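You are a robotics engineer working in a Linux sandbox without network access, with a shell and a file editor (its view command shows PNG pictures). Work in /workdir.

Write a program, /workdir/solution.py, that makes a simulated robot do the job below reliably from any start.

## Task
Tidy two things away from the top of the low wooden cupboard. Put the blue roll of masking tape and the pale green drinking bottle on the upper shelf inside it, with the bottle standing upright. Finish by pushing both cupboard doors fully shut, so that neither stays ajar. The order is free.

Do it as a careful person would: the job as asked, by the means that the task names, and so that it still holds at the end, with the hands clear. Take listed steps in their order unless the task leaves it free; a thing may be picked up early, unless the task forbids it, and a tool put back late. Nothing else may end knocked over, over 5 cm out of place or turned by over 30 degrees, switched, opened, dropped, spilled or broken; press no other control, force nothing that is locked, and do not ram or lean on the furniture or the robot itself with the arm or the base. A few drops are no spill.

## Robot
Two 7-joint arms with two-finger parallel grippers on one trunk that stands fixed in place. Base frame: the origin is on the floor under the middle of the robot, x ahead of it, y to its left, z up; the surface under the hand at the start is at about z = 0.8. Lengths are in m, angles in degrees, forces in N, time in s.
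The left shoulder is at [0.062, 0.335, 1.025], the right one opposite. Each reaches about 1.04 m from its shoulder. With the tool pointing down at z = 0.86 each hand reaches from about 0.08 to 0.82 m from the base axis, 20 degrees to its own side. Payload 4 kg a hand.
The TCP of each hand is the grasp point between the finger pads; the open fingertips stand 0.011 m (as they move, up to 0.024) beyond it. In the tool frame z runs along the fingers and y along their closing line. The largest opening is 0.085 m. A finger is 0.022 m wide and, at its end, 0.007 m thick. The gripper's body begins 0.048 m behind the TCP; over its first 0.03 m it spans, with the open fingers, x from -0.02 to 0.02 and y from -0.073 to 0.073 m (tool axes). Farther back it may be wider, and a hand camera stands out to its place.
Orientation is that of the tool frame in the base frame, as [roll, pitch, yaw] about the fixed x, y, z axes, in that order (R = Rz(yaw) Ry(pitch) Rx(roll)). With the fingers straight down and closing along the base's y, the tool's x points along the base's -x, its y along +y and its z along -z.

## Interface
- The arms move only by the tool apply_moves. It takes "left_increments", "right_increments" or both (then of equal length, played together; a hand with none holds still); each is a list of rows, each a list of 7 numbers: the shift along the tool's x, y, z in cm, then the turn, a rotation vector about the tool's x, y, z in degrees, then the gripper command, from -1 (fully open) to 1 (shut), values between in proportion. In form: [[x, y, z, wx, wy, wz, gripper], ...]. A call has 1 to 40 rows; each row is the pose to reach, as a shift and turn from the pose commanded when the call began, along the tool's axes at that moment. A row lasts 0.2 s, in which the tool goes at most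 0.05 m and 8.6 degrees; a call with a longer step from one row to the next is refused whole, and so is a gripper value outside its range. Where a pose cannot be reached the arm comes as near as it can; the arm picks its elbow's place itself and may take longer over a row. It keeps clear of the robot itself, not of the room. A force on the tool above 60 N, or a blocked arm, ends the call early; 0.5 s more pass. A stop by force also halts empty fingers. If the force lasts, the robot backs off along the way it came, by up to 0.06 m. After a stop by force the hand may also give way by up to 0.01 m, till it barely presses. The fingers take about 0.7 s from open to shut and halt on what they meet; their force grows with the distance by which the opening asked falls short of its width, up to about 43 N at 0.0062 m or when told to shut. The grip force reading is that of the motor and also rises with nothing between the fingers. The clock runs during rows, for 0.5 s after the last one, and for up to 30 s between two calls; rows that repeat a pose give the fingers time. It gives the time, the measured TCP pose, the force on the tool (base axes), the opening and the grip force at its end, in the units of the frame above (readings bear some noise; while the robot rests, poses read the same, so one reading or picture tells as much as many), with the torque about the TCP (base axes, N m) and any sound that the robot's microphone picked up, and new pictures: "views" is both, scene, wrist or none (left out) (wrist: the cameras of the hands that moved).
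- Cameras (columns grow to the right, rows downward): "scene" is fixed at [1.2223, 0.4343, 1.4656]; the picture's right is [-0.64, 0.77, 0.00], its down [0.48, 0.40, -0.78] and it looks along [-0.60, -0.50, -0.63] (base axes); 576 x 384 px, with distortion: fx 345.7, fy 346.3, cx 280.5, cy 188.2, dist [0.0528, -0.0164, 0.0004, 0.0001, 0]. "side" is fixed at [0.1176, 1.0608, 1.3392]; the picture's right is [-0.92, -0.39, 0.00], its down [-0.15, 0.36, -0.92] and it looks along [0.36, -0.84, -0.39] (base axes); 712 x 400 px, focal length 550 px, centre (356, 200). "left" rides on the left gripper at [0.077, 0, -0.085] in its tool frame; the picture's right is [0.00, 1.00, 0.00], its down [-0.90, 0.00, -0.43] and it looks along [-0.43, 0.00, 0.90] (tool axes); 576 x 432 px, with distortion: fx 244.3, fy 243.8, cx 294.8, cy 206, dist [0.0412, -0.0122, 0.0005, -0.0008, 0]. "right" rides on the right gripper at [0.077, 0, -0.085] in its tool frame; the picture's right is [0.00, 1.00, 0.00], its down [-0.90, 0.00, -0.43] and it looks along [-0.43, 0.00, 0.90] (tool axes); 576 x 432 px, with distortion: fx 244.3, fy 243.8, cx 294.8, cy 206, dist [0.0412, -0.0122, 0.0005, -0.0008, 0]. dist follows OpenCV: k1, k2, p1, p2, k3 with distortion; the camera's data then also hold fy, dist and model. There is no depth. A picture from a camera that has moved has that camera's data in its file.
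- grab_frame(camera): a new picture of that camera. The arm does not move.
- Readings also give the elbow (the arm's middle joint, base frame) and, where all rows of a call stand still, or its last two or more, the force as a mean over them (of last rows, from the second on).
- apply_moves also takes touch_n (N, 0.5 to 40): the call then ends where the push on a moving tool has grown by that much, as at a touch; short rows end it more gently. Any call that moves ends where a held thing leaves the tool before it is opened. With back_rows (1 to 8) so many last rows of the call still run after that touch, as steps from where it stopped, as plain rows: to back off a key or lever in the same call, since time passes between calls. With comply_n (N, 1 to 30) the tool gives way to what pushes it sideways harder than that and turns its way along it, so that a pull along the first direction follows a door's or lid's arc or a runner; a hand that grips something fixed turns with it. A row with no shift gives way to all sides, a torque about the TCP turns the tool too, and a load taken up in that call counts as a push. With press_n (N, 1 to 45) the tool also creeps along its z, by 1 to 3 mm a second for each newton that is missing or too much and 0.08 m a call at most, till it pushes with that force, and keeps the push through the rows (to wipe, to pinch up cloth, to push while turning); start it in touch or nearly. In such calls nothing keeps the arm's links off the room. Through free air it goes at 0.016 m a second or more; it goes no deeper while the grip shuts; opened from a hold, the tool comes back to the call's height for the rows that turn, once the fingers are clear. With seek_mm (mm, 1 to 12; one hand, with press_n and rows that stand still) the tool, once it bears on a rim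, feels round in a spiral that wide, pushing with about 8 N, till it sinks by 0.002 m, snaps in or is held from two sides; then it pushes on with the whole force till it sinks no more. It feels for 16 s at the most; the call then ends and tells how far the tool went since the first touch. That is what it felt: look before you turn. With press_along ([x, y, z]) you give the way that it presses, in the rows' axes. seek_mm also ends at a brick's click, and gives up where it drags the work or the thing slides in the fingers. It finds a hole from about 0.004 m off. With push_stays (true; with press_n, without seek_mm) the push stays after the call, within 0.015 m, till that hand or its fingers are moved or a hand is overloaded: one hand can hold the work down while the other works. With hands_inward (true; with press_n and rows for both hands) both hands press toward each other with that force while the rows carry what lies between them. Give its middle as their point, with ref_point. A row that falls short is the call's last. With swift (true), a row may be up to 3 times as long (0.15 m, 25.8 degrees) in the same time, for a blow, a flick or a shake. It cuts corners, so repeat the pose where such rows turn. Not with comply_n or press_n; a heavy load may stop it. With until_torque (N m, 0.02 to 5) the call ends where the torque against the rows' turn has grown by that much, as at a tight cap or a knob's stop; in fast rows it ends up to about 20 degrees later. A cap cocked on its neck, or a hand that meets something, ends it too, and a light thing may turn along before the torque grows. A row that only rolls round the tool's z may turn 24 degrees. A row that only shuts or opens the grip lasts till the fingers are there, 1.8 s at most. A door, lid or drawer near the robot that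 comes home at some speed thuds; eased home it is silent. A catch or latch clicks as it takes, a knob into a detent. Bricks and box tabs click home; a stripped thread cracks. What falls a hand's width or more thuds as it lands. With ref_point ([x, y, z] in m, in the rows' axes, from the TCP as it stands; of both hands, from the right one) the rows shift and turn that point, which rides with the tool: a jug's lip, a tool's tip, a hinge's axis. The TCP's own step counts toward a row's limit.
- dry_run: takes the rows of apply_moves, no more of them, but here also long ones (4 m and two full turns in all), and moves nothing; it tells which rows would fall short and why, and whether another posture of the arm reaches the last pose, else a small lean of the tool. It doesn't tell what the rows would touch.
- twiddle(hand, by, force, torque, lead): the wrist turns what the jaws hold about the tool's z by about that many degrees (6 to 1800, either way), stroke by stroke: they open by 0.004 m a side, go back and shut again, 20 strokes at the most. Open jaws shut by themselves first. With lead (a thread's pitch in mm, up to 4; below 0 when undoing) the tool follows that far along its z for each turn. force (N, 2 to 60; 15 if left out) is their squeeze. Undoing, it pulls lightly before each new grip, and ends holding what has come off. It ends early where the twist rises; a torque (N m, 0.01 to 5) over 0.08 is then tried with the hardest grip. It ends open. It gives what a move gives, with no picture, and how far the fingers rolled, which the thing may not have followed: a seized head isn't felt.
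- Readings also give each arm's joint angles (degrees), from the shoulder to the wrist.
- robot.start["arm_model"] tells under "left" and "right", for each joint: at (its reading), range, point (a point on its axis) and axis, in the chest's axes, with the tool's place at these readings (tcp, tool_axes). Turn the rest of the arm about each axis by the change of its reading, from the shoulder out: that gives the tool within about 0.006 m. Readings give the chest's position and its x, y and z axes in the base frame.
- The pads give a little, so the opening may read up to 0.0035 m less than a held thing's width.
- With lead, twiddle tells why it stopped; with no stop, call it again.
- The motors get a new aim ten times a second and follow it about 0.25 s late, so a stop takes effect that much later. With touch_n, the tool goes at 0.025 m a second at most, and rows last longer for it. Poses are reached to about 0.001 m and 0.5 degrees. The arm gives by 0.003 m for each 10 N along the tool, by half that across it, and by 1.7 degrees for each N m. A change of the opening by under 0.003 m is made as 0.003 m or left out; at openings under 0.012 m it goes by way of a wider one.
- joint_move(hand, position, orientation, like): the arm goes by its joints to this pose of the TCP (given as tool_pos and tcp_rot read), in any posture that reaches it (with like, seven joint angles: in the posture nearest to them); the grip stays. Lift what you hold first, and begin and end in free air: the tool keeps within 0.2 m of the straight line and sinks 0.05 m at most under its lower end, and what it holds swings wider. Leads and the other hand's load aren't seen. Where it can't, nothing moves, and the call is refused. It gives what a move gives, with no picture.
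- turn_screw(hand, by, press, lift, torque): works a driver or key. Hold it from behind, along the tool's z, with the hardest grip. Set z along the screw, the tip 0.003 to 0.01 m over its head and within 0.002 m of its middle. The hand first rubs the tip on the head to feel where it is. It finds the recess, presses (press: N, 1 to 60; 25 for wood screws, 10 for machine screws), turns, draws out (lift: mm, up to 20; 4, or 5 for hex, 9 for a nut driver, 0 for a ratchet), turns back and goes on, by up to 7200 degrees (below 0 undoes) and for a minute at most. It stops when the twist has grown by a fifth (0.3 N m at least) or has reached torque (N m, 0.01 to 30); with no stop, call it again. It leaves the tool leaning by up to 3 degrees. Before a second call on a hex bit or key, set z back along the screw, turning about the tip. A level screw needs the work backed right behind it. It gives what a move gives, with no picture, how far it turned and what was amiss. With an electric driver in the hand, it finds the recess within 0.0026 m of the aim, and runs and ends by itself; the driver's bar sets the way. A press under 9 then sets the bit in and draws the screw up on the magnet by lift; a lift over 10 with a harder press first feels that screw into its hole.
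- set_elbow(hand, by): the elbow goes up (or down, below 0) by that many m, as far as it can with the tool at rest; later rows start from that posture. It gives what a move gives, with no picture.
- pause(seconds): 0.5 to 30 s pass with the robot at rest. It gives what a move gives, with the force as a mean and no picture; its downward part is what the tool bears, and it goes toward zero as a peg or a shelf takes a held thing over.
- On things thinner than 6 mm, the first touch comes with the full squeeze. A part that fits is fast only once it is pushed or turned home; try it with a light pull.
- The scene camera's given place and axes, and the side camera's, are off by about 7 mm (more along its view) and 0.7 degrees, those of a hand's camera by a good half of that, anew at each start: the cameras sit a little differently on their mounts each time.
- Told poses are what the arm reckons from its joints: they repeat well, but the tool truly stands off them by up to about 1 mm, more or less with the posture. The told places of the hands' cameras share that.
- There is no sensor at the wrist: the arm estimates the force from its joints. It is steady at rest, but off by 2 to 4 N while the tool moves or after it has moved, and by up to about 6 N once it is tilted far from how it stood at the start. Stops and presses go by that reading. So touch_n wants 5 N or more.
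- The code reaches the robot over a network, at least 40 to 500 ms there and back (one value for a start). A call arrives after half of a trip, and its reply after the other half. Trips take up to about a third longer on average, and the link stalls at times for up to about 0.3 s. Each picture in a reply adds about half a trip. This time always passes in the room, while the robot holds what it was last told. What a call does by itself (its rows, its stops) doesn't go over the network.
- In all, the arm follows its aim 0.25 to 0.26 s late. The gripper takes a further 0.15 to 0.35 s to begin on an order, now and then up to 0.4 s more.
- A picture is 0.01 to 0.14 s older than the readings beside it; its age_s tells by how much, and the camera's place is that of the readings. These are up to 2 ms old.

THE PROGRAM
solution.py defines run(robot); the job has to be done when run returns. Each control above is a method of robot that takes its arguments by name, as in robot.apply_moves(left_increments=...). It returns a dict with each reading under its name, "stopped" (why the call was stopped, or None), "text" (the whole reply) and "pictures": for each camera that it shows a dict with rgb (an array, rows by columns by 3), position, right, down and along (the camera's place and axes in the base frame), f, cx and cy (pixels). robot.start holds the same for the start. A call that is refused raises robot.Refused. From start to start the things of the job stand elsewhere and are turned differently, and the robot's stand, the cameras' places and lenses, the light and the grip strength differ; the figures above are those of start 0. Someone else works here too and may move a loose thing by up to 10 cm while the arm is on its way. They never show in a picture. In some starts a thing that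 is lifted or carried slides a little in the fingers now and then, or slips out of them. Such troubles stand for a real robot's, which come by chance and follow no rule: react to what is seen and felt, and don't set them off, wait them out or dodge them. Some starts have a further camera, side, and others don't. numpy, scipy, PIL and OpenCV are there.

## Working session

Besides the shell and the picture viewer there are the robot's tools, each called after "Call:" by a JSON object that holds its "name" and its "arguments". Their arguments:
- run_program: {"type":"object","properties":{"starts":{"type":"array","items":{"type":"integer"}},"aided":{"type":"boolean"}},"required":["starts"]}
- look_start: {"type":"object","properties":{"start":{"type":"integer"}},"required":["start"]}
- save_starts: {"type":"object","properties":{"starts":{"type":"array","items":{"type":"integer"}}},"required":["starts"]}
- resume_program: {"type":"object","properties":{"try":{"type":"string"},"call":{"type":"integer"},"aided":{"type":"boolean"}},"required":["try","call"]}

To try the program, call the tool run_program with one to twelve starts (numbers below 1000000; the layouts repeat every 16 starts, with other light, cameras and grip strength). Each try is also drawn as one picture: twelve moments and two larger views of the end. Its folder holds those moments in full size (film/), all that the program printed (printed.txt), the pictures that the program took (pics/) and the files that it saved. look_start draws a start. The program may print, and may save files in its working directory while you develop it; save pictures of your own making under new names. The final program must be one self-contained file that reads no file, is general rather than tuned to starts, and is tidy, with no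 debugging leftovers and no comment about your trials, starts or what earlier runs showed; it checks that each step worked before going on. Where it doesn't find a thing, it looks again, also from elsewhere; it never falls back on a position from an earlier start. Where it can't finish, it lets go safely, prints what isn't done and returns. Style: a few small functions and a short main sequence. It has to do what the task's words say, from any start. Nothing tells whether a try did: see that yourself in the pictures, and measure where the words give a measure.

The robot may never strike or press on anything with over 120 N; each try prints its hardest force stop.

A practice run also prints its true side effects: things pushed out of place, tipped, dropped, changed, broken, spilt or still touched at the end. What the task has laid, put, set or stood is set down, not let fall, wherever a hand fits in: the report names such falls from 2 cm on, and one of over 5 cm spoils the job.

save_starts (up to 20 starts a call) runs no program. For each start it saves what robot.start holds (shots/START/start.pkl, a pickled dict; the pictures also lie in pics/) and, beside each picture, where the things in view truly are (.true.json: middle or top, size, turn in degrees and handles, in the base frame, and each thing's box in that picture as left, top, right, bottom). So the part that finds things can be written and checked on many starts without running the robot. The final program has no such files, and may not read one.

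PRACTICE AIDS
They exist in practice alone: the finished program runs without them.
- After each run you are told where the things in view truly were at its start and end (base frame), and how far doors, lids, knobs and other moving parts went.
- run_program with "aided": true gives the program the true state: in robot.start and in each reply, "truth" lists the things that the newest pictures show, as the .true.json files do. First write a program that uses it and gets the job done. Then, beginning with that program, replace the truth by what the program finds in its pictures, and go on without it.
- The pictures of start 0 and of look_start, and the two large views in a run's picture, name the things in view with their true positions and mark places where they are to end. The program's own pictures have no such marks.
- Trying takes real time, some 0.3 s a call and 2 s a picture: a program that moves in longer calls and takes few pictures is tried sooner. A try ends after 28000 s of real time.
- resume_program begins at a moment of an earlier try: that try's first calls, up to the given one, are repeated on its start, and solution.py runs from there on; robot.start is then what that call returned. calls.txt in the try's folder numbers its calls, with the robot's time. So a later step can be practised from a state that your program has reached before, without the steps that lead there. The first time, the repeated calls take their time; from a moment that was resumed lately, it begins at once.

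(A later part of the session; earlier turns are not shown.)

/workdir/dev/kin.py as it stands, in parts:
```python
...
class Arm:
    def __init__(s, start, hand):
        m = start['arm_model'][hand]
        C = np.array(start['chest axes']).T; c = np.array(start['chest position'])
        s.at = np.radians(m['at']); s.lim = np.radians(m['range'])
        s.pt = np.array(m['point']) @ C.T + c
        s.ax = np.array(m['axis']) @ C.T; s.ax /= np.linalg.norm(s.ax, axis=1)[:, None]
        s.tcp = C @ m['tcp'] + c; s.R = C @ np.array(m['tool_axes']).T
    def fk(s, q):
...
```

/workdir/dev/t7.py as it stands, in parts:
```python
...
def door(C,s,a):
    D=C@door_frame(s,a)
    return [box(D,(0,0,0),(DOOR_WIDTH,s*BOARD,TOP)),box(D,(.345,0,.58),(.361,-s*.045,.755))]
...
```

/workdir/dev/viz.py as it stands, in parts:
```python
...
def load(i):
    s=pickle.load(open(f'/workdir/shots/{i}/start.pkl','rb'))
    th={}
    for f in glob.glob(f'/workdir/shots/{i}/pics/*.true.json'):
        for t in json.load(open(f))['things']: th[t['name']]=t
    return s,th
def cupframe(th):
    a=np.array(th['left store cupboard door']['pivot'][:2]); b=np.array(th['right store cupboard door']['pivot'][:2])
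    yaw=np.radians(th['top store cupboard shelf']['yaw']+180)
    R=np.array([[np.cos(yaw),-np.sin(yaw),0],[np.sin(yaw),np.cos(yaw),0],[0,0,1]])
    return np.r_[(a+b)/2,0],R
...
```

View /workdir/pics/a.png

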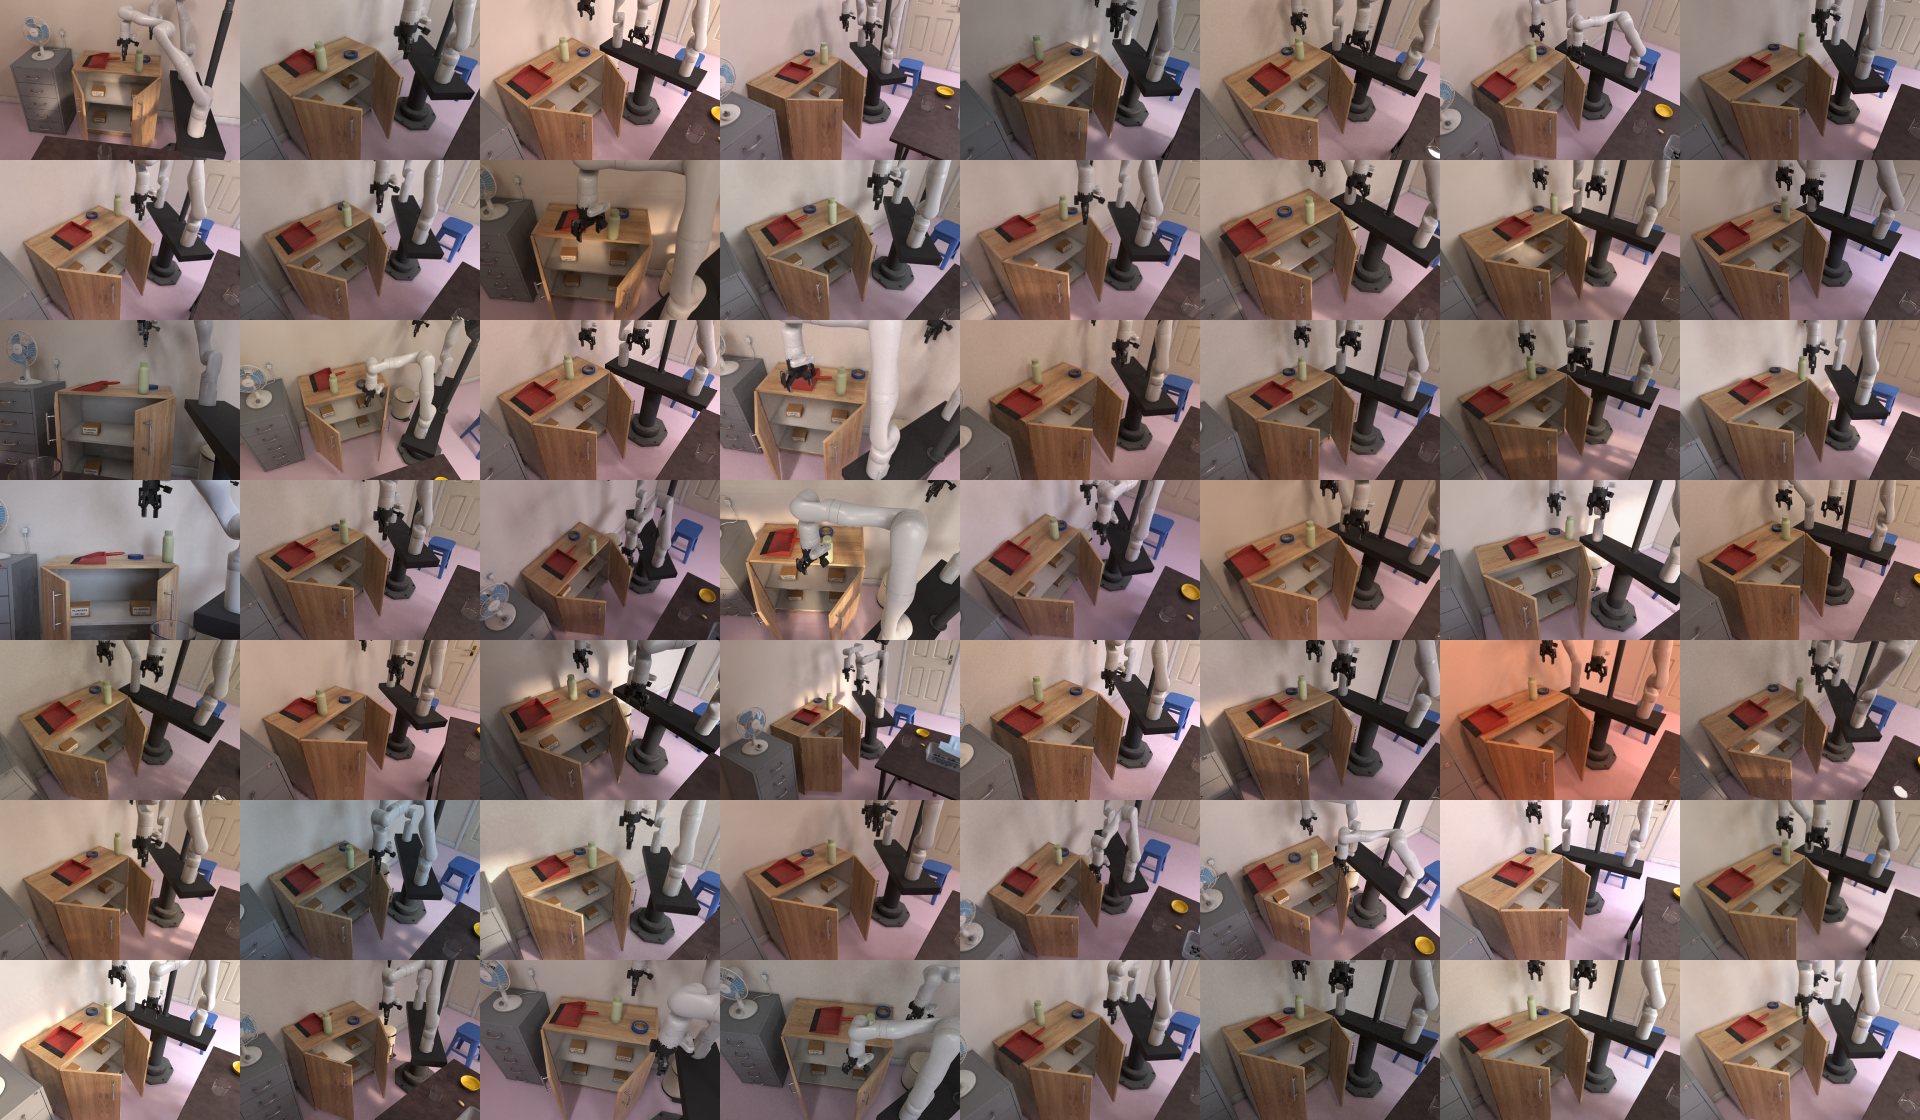

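```bash
cd /workdir && cat > src/a_head.py <<'EOF'
"""Put the bottle and the tape on the cupboard's upper shelf, then push both doors shut.

Poses are 4x4 matrices in the base frame; lengths are in m and angles in degrees, but postures in
radians. The cupboard's own frame has its origin on the floor midway between the hinges, x toward
the left door, y out of the front and z up.
"""
from dataclasses import dataclass, field

import cv2
import numpy as np
from numpy.linalg import inv, norm
from scipy.optimize import least_squares
from scipy.spatial.transform import Rotation

HANDS = ("left", "right")
DOORS = {"right": -1, "left": 1}
WIDEST = 0.085

# The cupboard's measures, in its own frame.
HALF_WIDTH, FRONT, BACK, TOP, BOARD = 0.4, -0.019, -0.419, 0.8, 0.018
SHELF, SHELF_FRONT = 0.449, -0.035
DOOR_WIDTH, DOOR_FOOT = 0.397, 0.083


class Trouble(Exception):
    """A step did not work."""


# ---------------------------------------------------------------- geometry

def frame(x=0.0, y=0.0, z=0.0, yaw=0.0, pitch=0.0):
    """A pose, or a stack of them where the arguments are arrays."""
    x, y, z, yaw, pitch = np.broadcast_arrays(x, y, z, yaw, pitch)
    pose = np.tile(np.eye(4), x.shape + (1, 1))
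    pose[..., :3, :3] = Rotation.from_euler("ZY", np.stack([yaw, pitch], -1), degrees=True).as_matrix()
    pose[..., :3, 3] = np.stack([x, y, z], -1)
    return pose


def tool(x, y, z, yaw, pitch):
    """The tool at a point, heading along yaw and pitch degrees below level, its camera on top."""
    return frame(x, y, z, yaw, pitch) @ np.array([[0, 0, 1, 0], [0, -1, 0, 0], [1, 0, 0, 0], [0, 0, 0, 1]])


def apply(pose, points):
    return np.asarray(points) @ np.swapaxes(pose[..., :3, :3], -1, -2) + pose[..., None, :3, 3]


def turn_between(a, b):
    """The rotation vector, in the outer frame, that takes a's axes to b's."""
    return Rotation.from_matrix(b[..., :3, :3] @ np.swapaxes(a[..., :3, :3], -1, -2)).as_rotvec()


def straight(a, b, step, turn):
    """Evenly spaced poses after a, up to b; a and b may be stacks of poses."""
    shift, spin = b[..., :3, 3] - a[..., :3, 3], turn_between(a, b)
    count = int(max(norm(shift, axis=-1).max() / step, np.degrees(norm(spin, axis=-1).max()) / turn)) + 1
    poses = np.repeat(a[None], count, 0)
    for pose, part in zip(poses, np.arange(1, count + 1) / count):
        pose[..., :3, 3] += part * shift
        pose[..., :3, :3] = Rotation.from_rotvec(part * spin).as_matrix() @ a[..., :3, :3]
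    return poses


def box(pose, corner, opposite):
    """An obstacle between two corners in a frame: the map into its own axes, and its half sizes."""
    return inv(pose @ frame(*np.add(corner, opposite) / 2)), np.abs(np.subtract(corner, opposite)) / 2


def clearance(centres, radii, boxes):
    """For each set of spheres, the smallest gap to any of the boxes (below 0 where they overlap)."""
    gap = np.full(len(centres), np.inf)
    for into, half in boxes:
        x, y, z = np.moveaxis(np.abs(apply(into, centres)) - half, -1, 0)
        outside = np.sqrt(np.maximum(x, 0) ** 2 + np.maximum(y, 0) ** 2 + np.maximum(z, 0) ** 2)
        inside = np.minimum(np.maximum(np.maximum(x, y), z), 0)
        gap = np.minimum(gap, (outside + inside - radii).min(1))
    return gap


def door_frame(side, angle):
    """On the hinge: x runs along the door to its free edge, and -side * y out of its outer face."""
    return frame(side * (HALF_WIDTH - 0.0015), 0, 0, 90 + side * (90 - angle))

EOF
cat > src/b_things.py <<'EOF'

# ---------------------------------------------------------------- the things and the room

@dataclass(frozen=True, eq=False)
class Thing:
    """A round thing. Its frame has its origin in the middle of its foot and z along its axis."""
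    name: str
    outline: tuple      # (height, radius) from the foot up
    grip_width: float   # what lies between the shut fingers
    opening: float      # of the fingers round it
    grip_point: tuple   # the TCP: ahead of the axis, to its side, above the foot
    pitches: tuple      # range of the tool's slope
    stand_off: tuple    # where the hand comes from: back, up
    depths: tuple       # range of its places on the shelf

    @property
    def radius(self):
        return max(radius for _, radius in self.outline)

    @property
    def height(self):
        return self.outline[-1][0]

    def box(self, pose):
        return box(pose, (-self.radius, -self.radius, 0), (self.radius, self.radius, self.height))

    def spheres(self):
        """Spheres (x, y, z, radius) that cover it."""
        if self.height > self.radius:
            return np.array([(0, 0, z, self.radius) for z in np.linspace(0.03, self.height - 0.03, 5)])
        ring = self.radius - self.height / 2
        return np.array([(ring * np.cos(a), ring * np.sin(a), self.height / 2, 0.6 * self.height)
                         for a in np.radians(range(0, 360, 45))])


BOTTLE = Thing("bottle", ((0, 0.033), (0.004, 0.035), (0.155, 0.035), (0.176, 0.025), (0.201, 0.025)),
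               0.07, WIDEST, (-0.004, 0, 0.127), (12, 24), (0.14, 0.03), (-0.24, -0.105))
TAPE = Thing("tape", ((0, 0.056), (0.025, 0.056)),
             0.018, 0.044, (-0.009, 0.047, 0.029), (45, 60), (0.05, 0.09), (-0.2, -0.115))


@dataclass
class Room:
    """What has been seen so far."""
    cupboard: np.ndarray
    doors: dict = field(default_factory=dict)    # side: angle
    things: dict = field(default_factory=dict)   # thing: pose
    clutter: list = field(default_factory=list)  # boxes round whatever else is on the top and the shelf

    def door_boxes(self, side, angle):
        hinge = self.cupboard @ door_frame(side, angle)
        return [box(hinge, (0, 0, 0), (DOOR_WIDTH, side * BOARD, TOP)),
                box(hinge, (0.345, 0, 0.58), (0.361, -side * 0.045, 0.755))]

    def carcass_boxes(self):
        return [box(self.cupboard, (-HALF_WIDTH, BACK, TOP - BOARD), (HALF_WIDTH, FRONT, TOP)),
                box(self.cupboard, (-HALF_WIDTH, BACK, 0), (HALF_WIDTH, SHELF_FRONT, SHELF))] + [
                box(self.cupboard, (side * (HALF_WIDTH - BOARD), BACK, 0), (side * HALF_WIDTH, FRONT, TOP))
                for side in DOORS.values()]

    def boxes(self, but=None):
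        """All that the arm keeps off, but for one thing or one door."""
        boxes = [box(self.cupboard, (-3, -2, 0), (3, BACK - 0.005, 3)),  # the wall
                 box(self.cupboard, (0.54, -1, 0), (2, 0.1, 1.4)),       # the furniture beside
                 box(self.cupboard, (-0.5, 0.69, 0), (2, 2, 0.9))]       # the furniture opposite
        boxes += self.carcass_boxes() + self.clutter
        boxes += [thing.box(pose) for thing, pose in self.things.items() if thing is not but]
        for side, angle in self.doors.items():
            boxes += self.door_boxes(side, angle) if side != but else []
        return boxes


# The robot's own platform, mast and two arm bases.
TRUNK = [box(np.eye(4), (-0.13, -0.46, 0), (0.15, 0.46, 0.745)), box(np.eye(4), (-0.12, -0.06, 0), (0, 0.06, 2)),
         box(np.eye(4), (0.01, 0.28, 0), (0.11, 0.38, 1.07)), box(np.eye(4), (0.01, -0.28, 0), (0.11, -0.38, 1.07))]

EOF
cat > src/c_plan.py <<'EOF'

# ---------------------------------------------------------------- the arms and their routes

AMPLE = 0.04  # a gap that needs no widening


def hand_spheres(opening, fingers=True):
    """Spheres (x, y, z, radius) that cover the gripper and its cameras, in the tool's frame."""
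    spheres = [(0, 0, z, 0.043) for z in (-0.11, -0.15, -0.19, -0.23)]
    spheres += [(0, 0, -0.07, 0.028), (0.082, 0, -0.092, 0.024), (-0.042, 0, -0.1, 0.026)]
    tip = 0.024 - 0.013 * (opening / WIDEST) ** 2
    for side in (-1, 1):
        spheres += [(0.058, side * 0.025, -0.145, 0.027), (0, side * 0.048, -0.07, 0.027),
                    (0, side * (0.016 + 0.46 * opening), -0.045, 0.022)]
        if fingers:
            spheres += [(0, side * (opening / 2 + 0.003), tip - back, 0.012) for back in (0.01, 0.032)]
    return np.array(spheres)


def with_load(spheres, thing, in_hand):
    """The hand's spheres and those of a thing that it holds, for a stack of ways to hold it."""
    own = thing.spheres()
    both = np.tile(np.vstack([spheres, own]), (len(in_hand), 1, 1))
    both[:, len(spheres):, :3] = apply(in_hand, own[:, :3])
    return both


class Arm:
    """One arm's kinematics, for many postures at once."""

    # Spheres on the links: from joint, to joint, share of the way, radius with some to spare.
    LINKS = ([(1, 3, part, 0.065) for part in (0.45, 0.62, 0.8)] + [(3, 3, 0, 0.08)]
             + [(3, 5, part, 0.058) for part in (0.2, 0.4, 0.6, 0.8)] + [(5, 5, 0, 0.065)])

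    def __init__(self, start, hand):
        model = start["arm_model"][hand]
        chest, tcp = np.eye(4), np.eye(4)
        chest[:3] = np.column_stack([*start["chest axes"], start["chest position"]])
        tcp[:3] = np.column_stack([*model["tool_axes"], model["tcp"]])
        self.tcp, self.points = chest @ tcp, apply(chest, model["point"])
        self.at, self.limits = np.radians(model["at"]), np.radians(model["range"]).T
        self.axes = np.array(model["axis"]) @ chest[:3, :3].T
        self.axes /= norm(self.axes, axis=1, keepdims=True)

    def forward(self, q):
        """The tool's poses, and the joints' points and axes."""
        link = np.tile(np.eye(4), (len(q), 1, 1))
        points, axes = [], []
        for point, axis, angle in zip(self.points, self.axes, (q - self.at).T):
            points.append(link[:, :3, :3] @ point + link[:, :3, 3])
            axes.append(link[:, :3, :3] @ axis)
            link[:, :3, :3] = link[:, :3, :3] @ Rotation.from_rotvec(angle[:, None] * axis).as_matrix()
            link[:, :3, 3] = points[-1] - link[:, :3, :3] @ point
        return link @ self.tcp, np.stack(points, 1), np.stack(axes, 1)

    def toward(self, q, goals, damping=1e-4):
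        """The least joint motion toward the goals, which is how the robot follows its rows."""
        pose, points, axes = self.forward(q)
        error = np.hstack([goals[:, :3, 3] - pose[:, :3, 3], turn_between(pose, goals)])
        jacobian = np.concatenate([np.cross(axes, pose[:, None, :3, 3] - points), axes], 2)
        gram = np.swapaxes(jacobian, 1, 2) @ jacobian + damping * np.eye(6)
        step = (jacobian @ np.linalg.solve(gram, error[..., None]))[..., 0]
        return step * np.minimum(1, 0.6 / (norm(step, axis=1, keepdims=True) + 1e-9))

    def reach(self, q, goals):
        """Postures at the goals, found from the seeds q; some may not get there."""
        for _ in range(14):
            q = q + self.toward(q, goals, 1e-3)
            q = np.clip((q + np.pi) % (2 * np.pi) - np.pi, *self.limits)
        return q

    def spheres(self, q, on_tool):
        pose, points, _ = self.forward(q)
        links = np.stack([points[:, a] + part * (points[:, b] - points[:, a]) for a, b, part, _ in self.LINKS], 1)
        radii = on_tool[0, :, 3] if on_tool.ndim == 3 else on_tool[:, 3]
        return np.hstack([links, apply(pose, on_tool[..., :3])]), np.r_[[link[3] for link in self.LINKS], radii]

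    def slack(self, q):
        """The joints' room to their ends, counted as a gap: 2 mm for each degree beyond 8."""
        return 0.002 * (np.degrees(np.minimum(q - self.limits[0], self.limits[1] - q).min(1)) - 8)

    def margins(self, q, legs):
        """The least gap on each leg, when the legs are played one after the other from the postures q."""
        margins = np.full((len(legs), len(q)), AMPLE)
        for least, leg in zip(margins, legs):
            for goals in straight(self.forward(q)[0], leg.goal, 0.045, 12):
                step = self.toward(q, goals)
                rest = self.toward(q + step, goals)
                q = q + step + rest
                smooth = 0.2 * np.minimum(0.6 - norm(step, axis=1), 0.3 - 3 * norm(rest, axis=1))
                gap = clearance(*self.spheres(q, leg.on_tool), leg.boxes)
                least[:] = np.minimum.reduce([least, smooth, gap, self.slack(q)])
        return margins.T


@dataclass
class Leg:
    """A straight move of a stack of routes: where it ends, and what must not meet on the way."""
    goal: np.ndarray
    on_tool: np.ndarray
    boxes: list


def best_route(arm, now, choices, legs_of, rng):
    """Evolve a route's free choices (name: range) and its first posture toward wide gaps.

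    Gives the least gap, the posture and the choices made.
    """
    seeds = np.radians([[-90, 0, -60, 40, -150, -100, -150], [90, 70, 60, 120, 150, 100, 150]])
    low, high = np.hstack([seeds, np.array(list(choices.values())).T])
    genes = rng.uniform(low, high, (900, len(low)))
    for spread in np.geomspace(0.15, 0.02, 14):
        legs = legs_of(**dict(zip(choices, genes[:, 7:].T)))
        genes[:, :7] = q = arm.reach(genes[:, :7], legs[0].goal)
        miss = norm(arm.forward(q)[0] - legs[0].goal, axis=(1, 2))
        good = miss <= max(0.002, miss.min())
        genes, q, miss = genes[good], q[good], miss[good]
        margins = arm.margins(q, legs_of(**dict(zip(choices, genes[:, 7:].T)))) - miss[:, None]
        cost = norm(AMPLE - margins, 4, axis=1) + 0.001 * norm(q - now, axis=1)
        order = np.argsort(cost)[:30]
        best, least = genes[order[0]], margins[order[0]].min()
        parents = genes[rng.choice(order, 200)]
        children = parents + spread * (high - low) * rng.normal(size=parents.shape)
        children[:, 7:] = np.clip(children[:, 7:], low[7:], high[7:])
        genes = np.vstack([genes[order], children])
    return least, best[:7], dict(zip(choices, best[7:]))


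def joint_path(arm, start, goal, on_tool, boxes, rng):
    """Postures from start to goal that keep clear: the direct way, or a short one that first draws the arm up."""
    count, parts = 400, np.linspace(0, 1, 10)[1:, None, None]
    boldness = np.linspace(0, 1, count)[:, None]
    corners = [np.tile(start, (count, 1))]
    for share in (1 / 3, 2 / 3):
        via = start + (goal - start) * np.clip(share + boldness * rng.normal(0, 0.4, (count, 7)), 0, 1)
        via[:, 1::2] *= 1 - boldness * rng.uniform(0, 1, (count, 3))
        corners.append(np.clip(via + boldness * rng.normal(0, 0.2, (count, 7)), *(arm.limits + [[0.1], [-0.1]])))
    corners.append(np.tile(goal, (count, 1)))
    paths = np.vstack([corners[0][None]] + [a + parts * (b - a) for a, b in zip(corners, corners[1:])])
    gaps = np.array([clearance(*arm.spheres(q, on_tool), boxes) for q in paths])
    length = np.abs(np.diff(paths, axis=0)).max(2).sum(0)
    best = np.argmin(norm(np.maximum(1.5 * AMPLE - gaps, 0), 4, axis=0) + 0.01 * length)
    if gaps[:, best].min() < min(0.005, gaps[0, best] - 0.002, gaps[-1, best] - 0.002):
        raise Trouble("there is no clear way for the arm")
    return [corner[best] for corner in corners[1:]]


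def grip_pose(thing, pitch, side):
    """The tool's pose in the frame of the thing that it holds."""
    ahead, aside, up = thing.grip_point
    return tool(ahead, np.sign(side) * aside, up, 0, pitch)


CARRY_HEIGHT, HOVER = TOP + 0.09, 0.04


def shelving_choices(thing):
    return dict(pitch=thing.pitches, side=(-1, 1), pick_yaw=(-180, 60),
                high_x=(-0.15, 0.2), high_y=(0.05, 0.16), high_yaw=(-150, -10),
                low_x=(-0.15, 0.2), low_y=(0.05, 0.16), low_yaw=(-150, -20),
                x=(-0.3, 0.3), y=thing.depths, yaw=(-150, -20))


def shelving_poses(room, thing, pitch, side, pick_yaw, high_x, high_y, high_yaw, low_x, low_y, low_yaw, x, y, yaw):
    """The tool's stations from the thing on the top to its place on the shelf, and that place."""
    grip, (back, up) = grip_pose(thing, pitch, side), thing.stand_off
    foot = (inv(room.cupboard) @ room.things[thing])[:3, 3]
    source, place = frame(*foot, pick_yaw), frame(x, y, SHELF, yaw)
    stations = dict(ready=source @ frame(-back, 0, up), grasp=source,
                    lifted=frame(*foot[:2], CARRY_HEIGHT, pick_yaw),
                    high=frame(high_x, high_y, CARRY_HEIGHT, high_yaw),
                    low=frame(low_x, low_y, SHELF + HOVER, low_yaw),
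                    hover=place @ frame(z=HOVER), down=place, clear=place @ frame(-0.6 * back, 0, 0.6 * up))
    return {name: room.cupboard @ pose @ grip for name, pose in stations.items()}, room.cupboard @ place


def shelving_legs(room, thing, own, reserved, **choices):
    at, place = shelving_poses(room, thing, **choices)
    bare, opened = hand_spheres(thing.opening, fingers=False), hand_spheres(thing.opening)
    loaded = with_load(hand_spheres(thing.grip_width), thing, inv(at["down"]) @ place)
    others = own + room.boxes(but=thing)
    placed = others + [thing.box(place)]
    return [Leg(at["ready"], opened, own + room.boxes()), Leg(at["grasp"], bare, others),
            Leg(at["lifted"], bare, others), Leg(at["high"], loaded, others), Leg(at["low"], loaded, others),
            Leg(at["hover"], loaded, others + reserved), Leg(at["down"], bare, others),
            Leg(at["down"], loaded, room.clutter + [t.box(p) for t, p in room.things.items() if t is not thing]),
            Leg(at["clear"], bare, others), Leg(at["low"], opened, placed), Leg(at["high"], opened, others)]


PUSH_CHOICES = dict(radius=(0.22, 0.375), height=(0.7, 0.782), pitch=(10, 70),
                    first_yaw=(-140, 40), last_yaw=(-150, -30))
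FINGERTIP = 0.019  # from the TCP to the middle of the shut fingers' ends


def push_pose(room, side, angle, gap, radius, height, pitch, first_yaw, last_yaw):
    """The shut fingertips this far off the outer face of a door that stands at this angle."""
    tip = (door_frame(side, angle) @ frame(radius, -side * (gap + 0.009), height))[..., :3, 3]
    yaw = last_yaw + (first_yaw - last_yaw) * angle / max(room.doors[side], 45)
    return room.cupboard @ tool(*tip.T, yaw, pitch) @ frame(z=-FINGERTIP)


def push_poses(room, side, **choices):
    """The tool's stations for shutting a door: three to get behind it, those on its arc, one to leave."""
    start = room.doors[side]
    behind = push_pose(room, side, start, 0.035, **choices)
    arc = {angle: push_pose(room, side, angle, 0, **choices) for angle in np.linspace(start, 0, int(start / 5) + 2)}
    return frame(z=0.1) @ behind @ frame(z=-0.04), behind, arc, push_pose(room, side, 0, 0.09, **choices)


def push_legs(room, side, own, **choices):
    above, behind, arc, clear = push_poses(room, side, **choices)
    bare, shut = hand_spheres(0, fingers=False), hand_spheres(0)
    others = own + room.boxes(but=side)
    return ([Leg(goal, shut, own + room.boxes()) for goal in (above, behind)]
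            + [Leg(goal, bare, others + room.door_boxes(side, angle)) for angle, goal in arc.items()]
            + [Leg(clear, bare, others + room.door_boxes(side, 0))])

EOF
cat > dev/t10.py <<'EOF'
import sys,time; sys.path.insert(0,'dev')
exec(''.join(open(f'src/{f}.py').read() for f in ('a_head','b_things','c_plan')))
import viz
from functools import partial
np.set_printoptions(precision=3, suppress=True, linewidth=200)
def true_room(i):
    st,th=viz.load(i); O,R=viz.cupframe(th); C=np.eye(4); C[:3,:3]=R; C[:3,3]=O
    room=Room(C,{-1:60.,1:60.})
    room.things[BOTTLE]=frame(*th['green drinking bottle']['centre'][:2],TOP)
    room.things[TAPE]=frame(*th['masking tape']['centre'][:2],TOP)
    room.clutter=[box(C,(s*.122,-.215,0),(s*.27,-.11,SHELF+.08)) for s in (-1,1)]+[box(C,(0.15,-.35,.8),(.38,-.1,.865))]
    return st,room
fmt=lambda d:' '.join(f'{k}={v:.3g}' for k,v in d.items())
if __name__=='__main__':
  rng=np.random.default_rng(0)
  for i in map(int,sys.argv[1:]):
    st,room=true_room(i)
    arms={h:Arm(st,h) for h in HANDS}
    hand=min(HANDS,key=lambda h:norm(arms[h].points[1,:2]-room.cupboard[:2,3]))
    arm=arms[hand]; now=arm.at
    for thing in (BOTTLE,TAPE):
        t0=time.time()
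        res=[box(room.cupboard,(-.1,-.17,0),(0.0,-.06,SHELF+0.012))] if thing is BOTTLE else []
        least,q,ch=best_route(arm,now,shelving_choices(thing),partial(shelving_legs,room,thing,TRUNK,res),rng)
        m=arm.margins(q[None],shelving_legs(room,thing,TRUNK,res,**{k:np.array([v]) for k,v in ch.items()}))
        print(i,hand,thing.name,round(least,3),np.degrees(q).round(),fmt(ch),(m[0]*1000).round(),round(time.time()-t0,1))
        room.things[thing]=shelving_poses(room,thing,**ch)[1]; now=q
    for side in (-1,1):
        for hand in HANDS:
            t0=time.time(); arm=arms[hand]
            least,q,ch=best_route(arm,arm.at,PUSH_CHOICES,partial(push_legs,room,side,TRUNK),rng)
            m=arm.margins(q[None],push_legs(room,side,TRUNK,**{k:np.array([v]) for k,v in ch.items()}))
            print(i,hand,'door',side,round(least,3),np.degrees(q).round(),fmt(ch),(m[0]*1000).round(),round(time.time()-t0,1))
        room.doors[side]=0.
EOF
export OMP_NUM_THREADS=1 OPENBLAS_NUM_THREADS=1; python3 dev/t10.py 0 2 > /tmp/a.txt & python3 dev/t10.py 14 1; wait; cat /tmp/a.txt
```

```text
14 right bottle 0.026 [  51.   43.    2.  100. -147.  -96.   23.] pitch=24 side=0.803 pick_yaw=-93.1 high_x=-0.0555 high_y=0.0633 high_yaw=-30.1 low_x=0.137 low_y=0.05 low_yaw=-39.1 x=0.024 y=-0.155 yaw=-69.6 [26. 33. 35. 40. 24. 27. 36. 36. 39. 35. 14.] 15.7
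14 right tape -0.001 [  -4.   36.    4.   91. -148.  -71.   51.] pitch=54.3 side=0.345 pick_yaw=-120 high_x=-0.0905 high_y=0.138 high_yaw=-30.1 low_x=0.0372 low_y=0.103 low_yaw=-27.9 x=-0.0628 y=-0.116 yaw=-49.4 [39. 34. 34. 40. 38. -1. 14. -1. 28. 35. 38.] 20.4
14 left door -1 0.027 [ 34.  16. -26. 116.  32.  34. -53.] radius=0.22 height=0.782 pitch=68.5 first_yaw=-29.3 last_yaw=-90.1 [40. 27. 31. 31. 31. 31. 31. 31. 31. 31. 31. 31. 31. 31. 31. 31. 40.] 7.1
14 right door -1 0.036 [  77.   44.   -2.   89.   49.   78. -136.] radius=0.271 height=0.782 pitch=39.6 first_yaw=-32.7 last_yaw=-82.4 [40. 36. 40. 40. 40. 40. 40. 40. 40. 40. 39. 39. 39. 39. 38. 38. 39.] 7.1
14 left door 1 0.015 [   2.   74.   23.   50. -113.   65.  117.] radius=0.375 height=0.781 pitch=14.5 first_yaw=-51.1 last_yaw=-87.2 [33. 19. 15. 18. 19. 21. 23. 25. 27. 30. 33. 36. 34. 31. 29. 28. 40.] 5.7
14 right door 1 -0.002 [ 30.  70.   0.  34.  19.  24. -23.] radius=0.375 height=0.782 pitch=35.9 first_yaw=20 last_yaw=-66.2 [40. -2.  0.  6.  7.  7.  6.  7. 10. 13. 15. 18. 21. 25. 29. 32. 40.] 7.7
1 left bottle 0.035 [ -0.  41.   6. 118.  21. -53. -12.] pitch=17.7 side=-0.565 pick_yaw=-56.7 high_x=0.141 high_y=0.155 high_yaw=-67.3 low_x=0.11 low_y=0.16 low_yaw=-53.2 x=0.0456 y=-0.109 yaw=-76.3 [38. 40. 40. 40. 40. 35. 38. 38. 40. 40. 40.] 14.6
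1 left tape 0.008 [ 19.  30.   3. 102. -44.  24.  64.] pitch=56.7 side=-0.107 pick_yaw=-88.5 high_x=0.0777 high_y=0.16 high_yaw=-70.1 low_x=-0.0507 low_y=0.16 low_yaw=-133 x=-0.0574 y=-0.115 yaw=-114 [40. 40. 40. 40. 32.  8. 16.  8. 16. 31. 36.] 17.0
1 left door -1 0.022 [  -2.   31.  -72.  116. -133.  -76.   29.] radius=0.22 height=0.782 pitch=70 first_yaw=13.9 last_yaw=-89.2 [40. 22. 22. 23. 23. 24. 25. 25. 26. 26. 27. 28. 28. 29. 30. 30. 35.] 6.9
1 right door -1 0.035 [  69.   43.  -31.   98.   79.   72. -132.] radius=0.22 height=0.782 pitch=40.9 first_yaw=-36.7 last_yaw=-75.9 [40. 35. 38. 39. 39. 40. 40. 40. 39. 39. 38. 38. 37. 37. 36. 35. 36.] 7.0
1 left door 1 0.021 [-53.  68.   3.  32. -50.  93. 107.] radius=0.375 height=0.782 pitch=40.9 first_yaw=-93.9 last_yaw=-117 [32. 22. 21. 23. 25. 27. 29. 32. 34. 36. 39. 40. 38. 35. 32. 29. 40.] 6.7
1 right door 1 -0.421 [ 62.  95. 137.   2. -79.   7. -59.] radius=0.372 height=0.771 pitch=10 first_yaw=11.4 last_yaw=-78.7 [-300. -300. -300. -300. -300. -300. -300. -300. -300. -300. -300. -300. -300. -300. -300. -300. -300.] 2.5
0 right bottle 0.027 [  68.   42.    6.  104. -135.  -87.   29.] pitch=22.6 side=0.227 pick_yaw=-63.7 high_x=0.011 high_y=0.0659 high_yaw=-16.2 low_x=0.199 low_y=0.142 low_yaw=-20 x=0.00287 y=-0.191 yaw=-78.4 [40. 38. 40. 40. 34. 26. 35. 40. 40. 36. 32.] 16.4
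0 right tape 0.002 [   2.   38.    1.   91. -144.  -75.   45.] pitch=50 side=0.415 pick_yaw=-116 high_x=-0.0989 high_y=0.0695 high_yaw=-57.1 low_x=-0.15 low_y=0.0696 low_yaw=-107 x=-0.0588 y=-0.115 yaw=-86.7 [40. 40. 40. 40. 32. -2. 27.  2. 40. 35. 37.] 21.0
0 left door -1 0.026 [ 16.  27. -65. 116.  54.  53. -90.] radius=0.22 height=0.782 pitch=70 first_yaw=-20.4 last_yaw=-94.8 [40. 26. 29. 29. 29. 29. 29. 30. 30. 30. 30. 30. 30. 30. 30. 29. 40.] 7.0
0 right door -1 0.036 [  78.   46.  -16.   94. -127.  -88.   29.] radius=0.247 height=0.782 pitch=34.5 first_yaw=-32.4 last_yaw=-79.9 [40. 36. 40. 40. 40. 40. 40. 40. 40. 40. 40. 40. 40. 40. 39. 39. 38.] 6.9
0 left door 1 0.015 [-13.  68. -15.  61. -81.  47. 123.] radius=0.375 height=0.782 pitch=18.7 first_yaw=-53.7 last_yaw=-94.9 [40. 20. 15. 17. 19. 20. 23. 25. 28. 31. 34. 38. 35. 33. 32. 31. 40.] 6.3
0 right door 1 0.003 [ 42.  66.  38.  42. -44.  33.  11.] radius=0.375 height=0.782 pitch=42.6 first_yaw=22.7 last_yaw=-78.7 [40.  3.  9.  7.  9.  9.  7.  9. 12. 14. 16. 19. 23. 27. 32. 36. 24.] 6.7
2 right bottle 0.029 [  27.   37.  -10.  119. -100.  -76.   25.] pitch=23.2 side=0.002 pick_yaw=-58.1 high_x=0.137 high_y=0.131 high_yaw=-14.3 low_x=0.14 low_y=0.0634 low_yaw=-29.1 x=0.0259 y=-0.144 yaw=-65.7 [37. 36. 40. 40. 40. 29. 40. 40. 40. 38. 40.] 13.6
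2 right tape -0.003 [  36.   22.   15.  121. -146.  -58.   45.] pitch=52.8 side=-1 pick_yaw=-89.8 high_x=0.182 high_y=0.0792 high_yaw=-32.3 low_x=-0.0223 low_y=0.0651 low_yaw=-90.8 x=-0.0708 y=-0.119 yaw=-110 [33. 17. 21. 36. 22. -3. 17. -3. 16. 18. 27.] 17.1
2 left door -1 0.031 [ 38.  45. -66. 119. -91. -85.  41.] radius=0.22 height=0.782 pitch=45 first_yaw=-8.75 last_yaw=-102 [37. 32. 31. 32. 33. 34. 35. 36. 37. 38. 38. 38. 38. 37. 36. 35. 40.] 7.8
2 right door -1 0.036 [  79.   42.    3.   93.   48.   74. -136.] radius=0.301 height=0.782 pitch=38.6 first_yaw=-33.3 last_yaw=-84.2 [40. 36. 40. 40. 40. 40. 40. 40. 40. 40. 40. 40. 40. 40. 39. 39. 40.] 6.5
2 left door 1 0.015 [  9.  75.  29.  51.  60. -64. -64.] radius=0.375 height=0.782 pitch=14.4 first_yaw=-51.4 last_yaw=-81.3 [33. 18. 15. 18. 19. 20. 22. 24. 27. 29. 32. 35. 37. 34. 31. 30. 40.] 6.4
2 right door 1 -0.0 [ 37.  71.  45.  31. -41.  38.  -1.] radius=0.375 height=0.782 pitch=41.8 first_yaw=15.4 last_yaw=-77.4 [40.  2.  0.  7. 10.  8.  7.  9. 13. 15. 17. 20. 23. 27. 31. 36. 24.] 5.4
```

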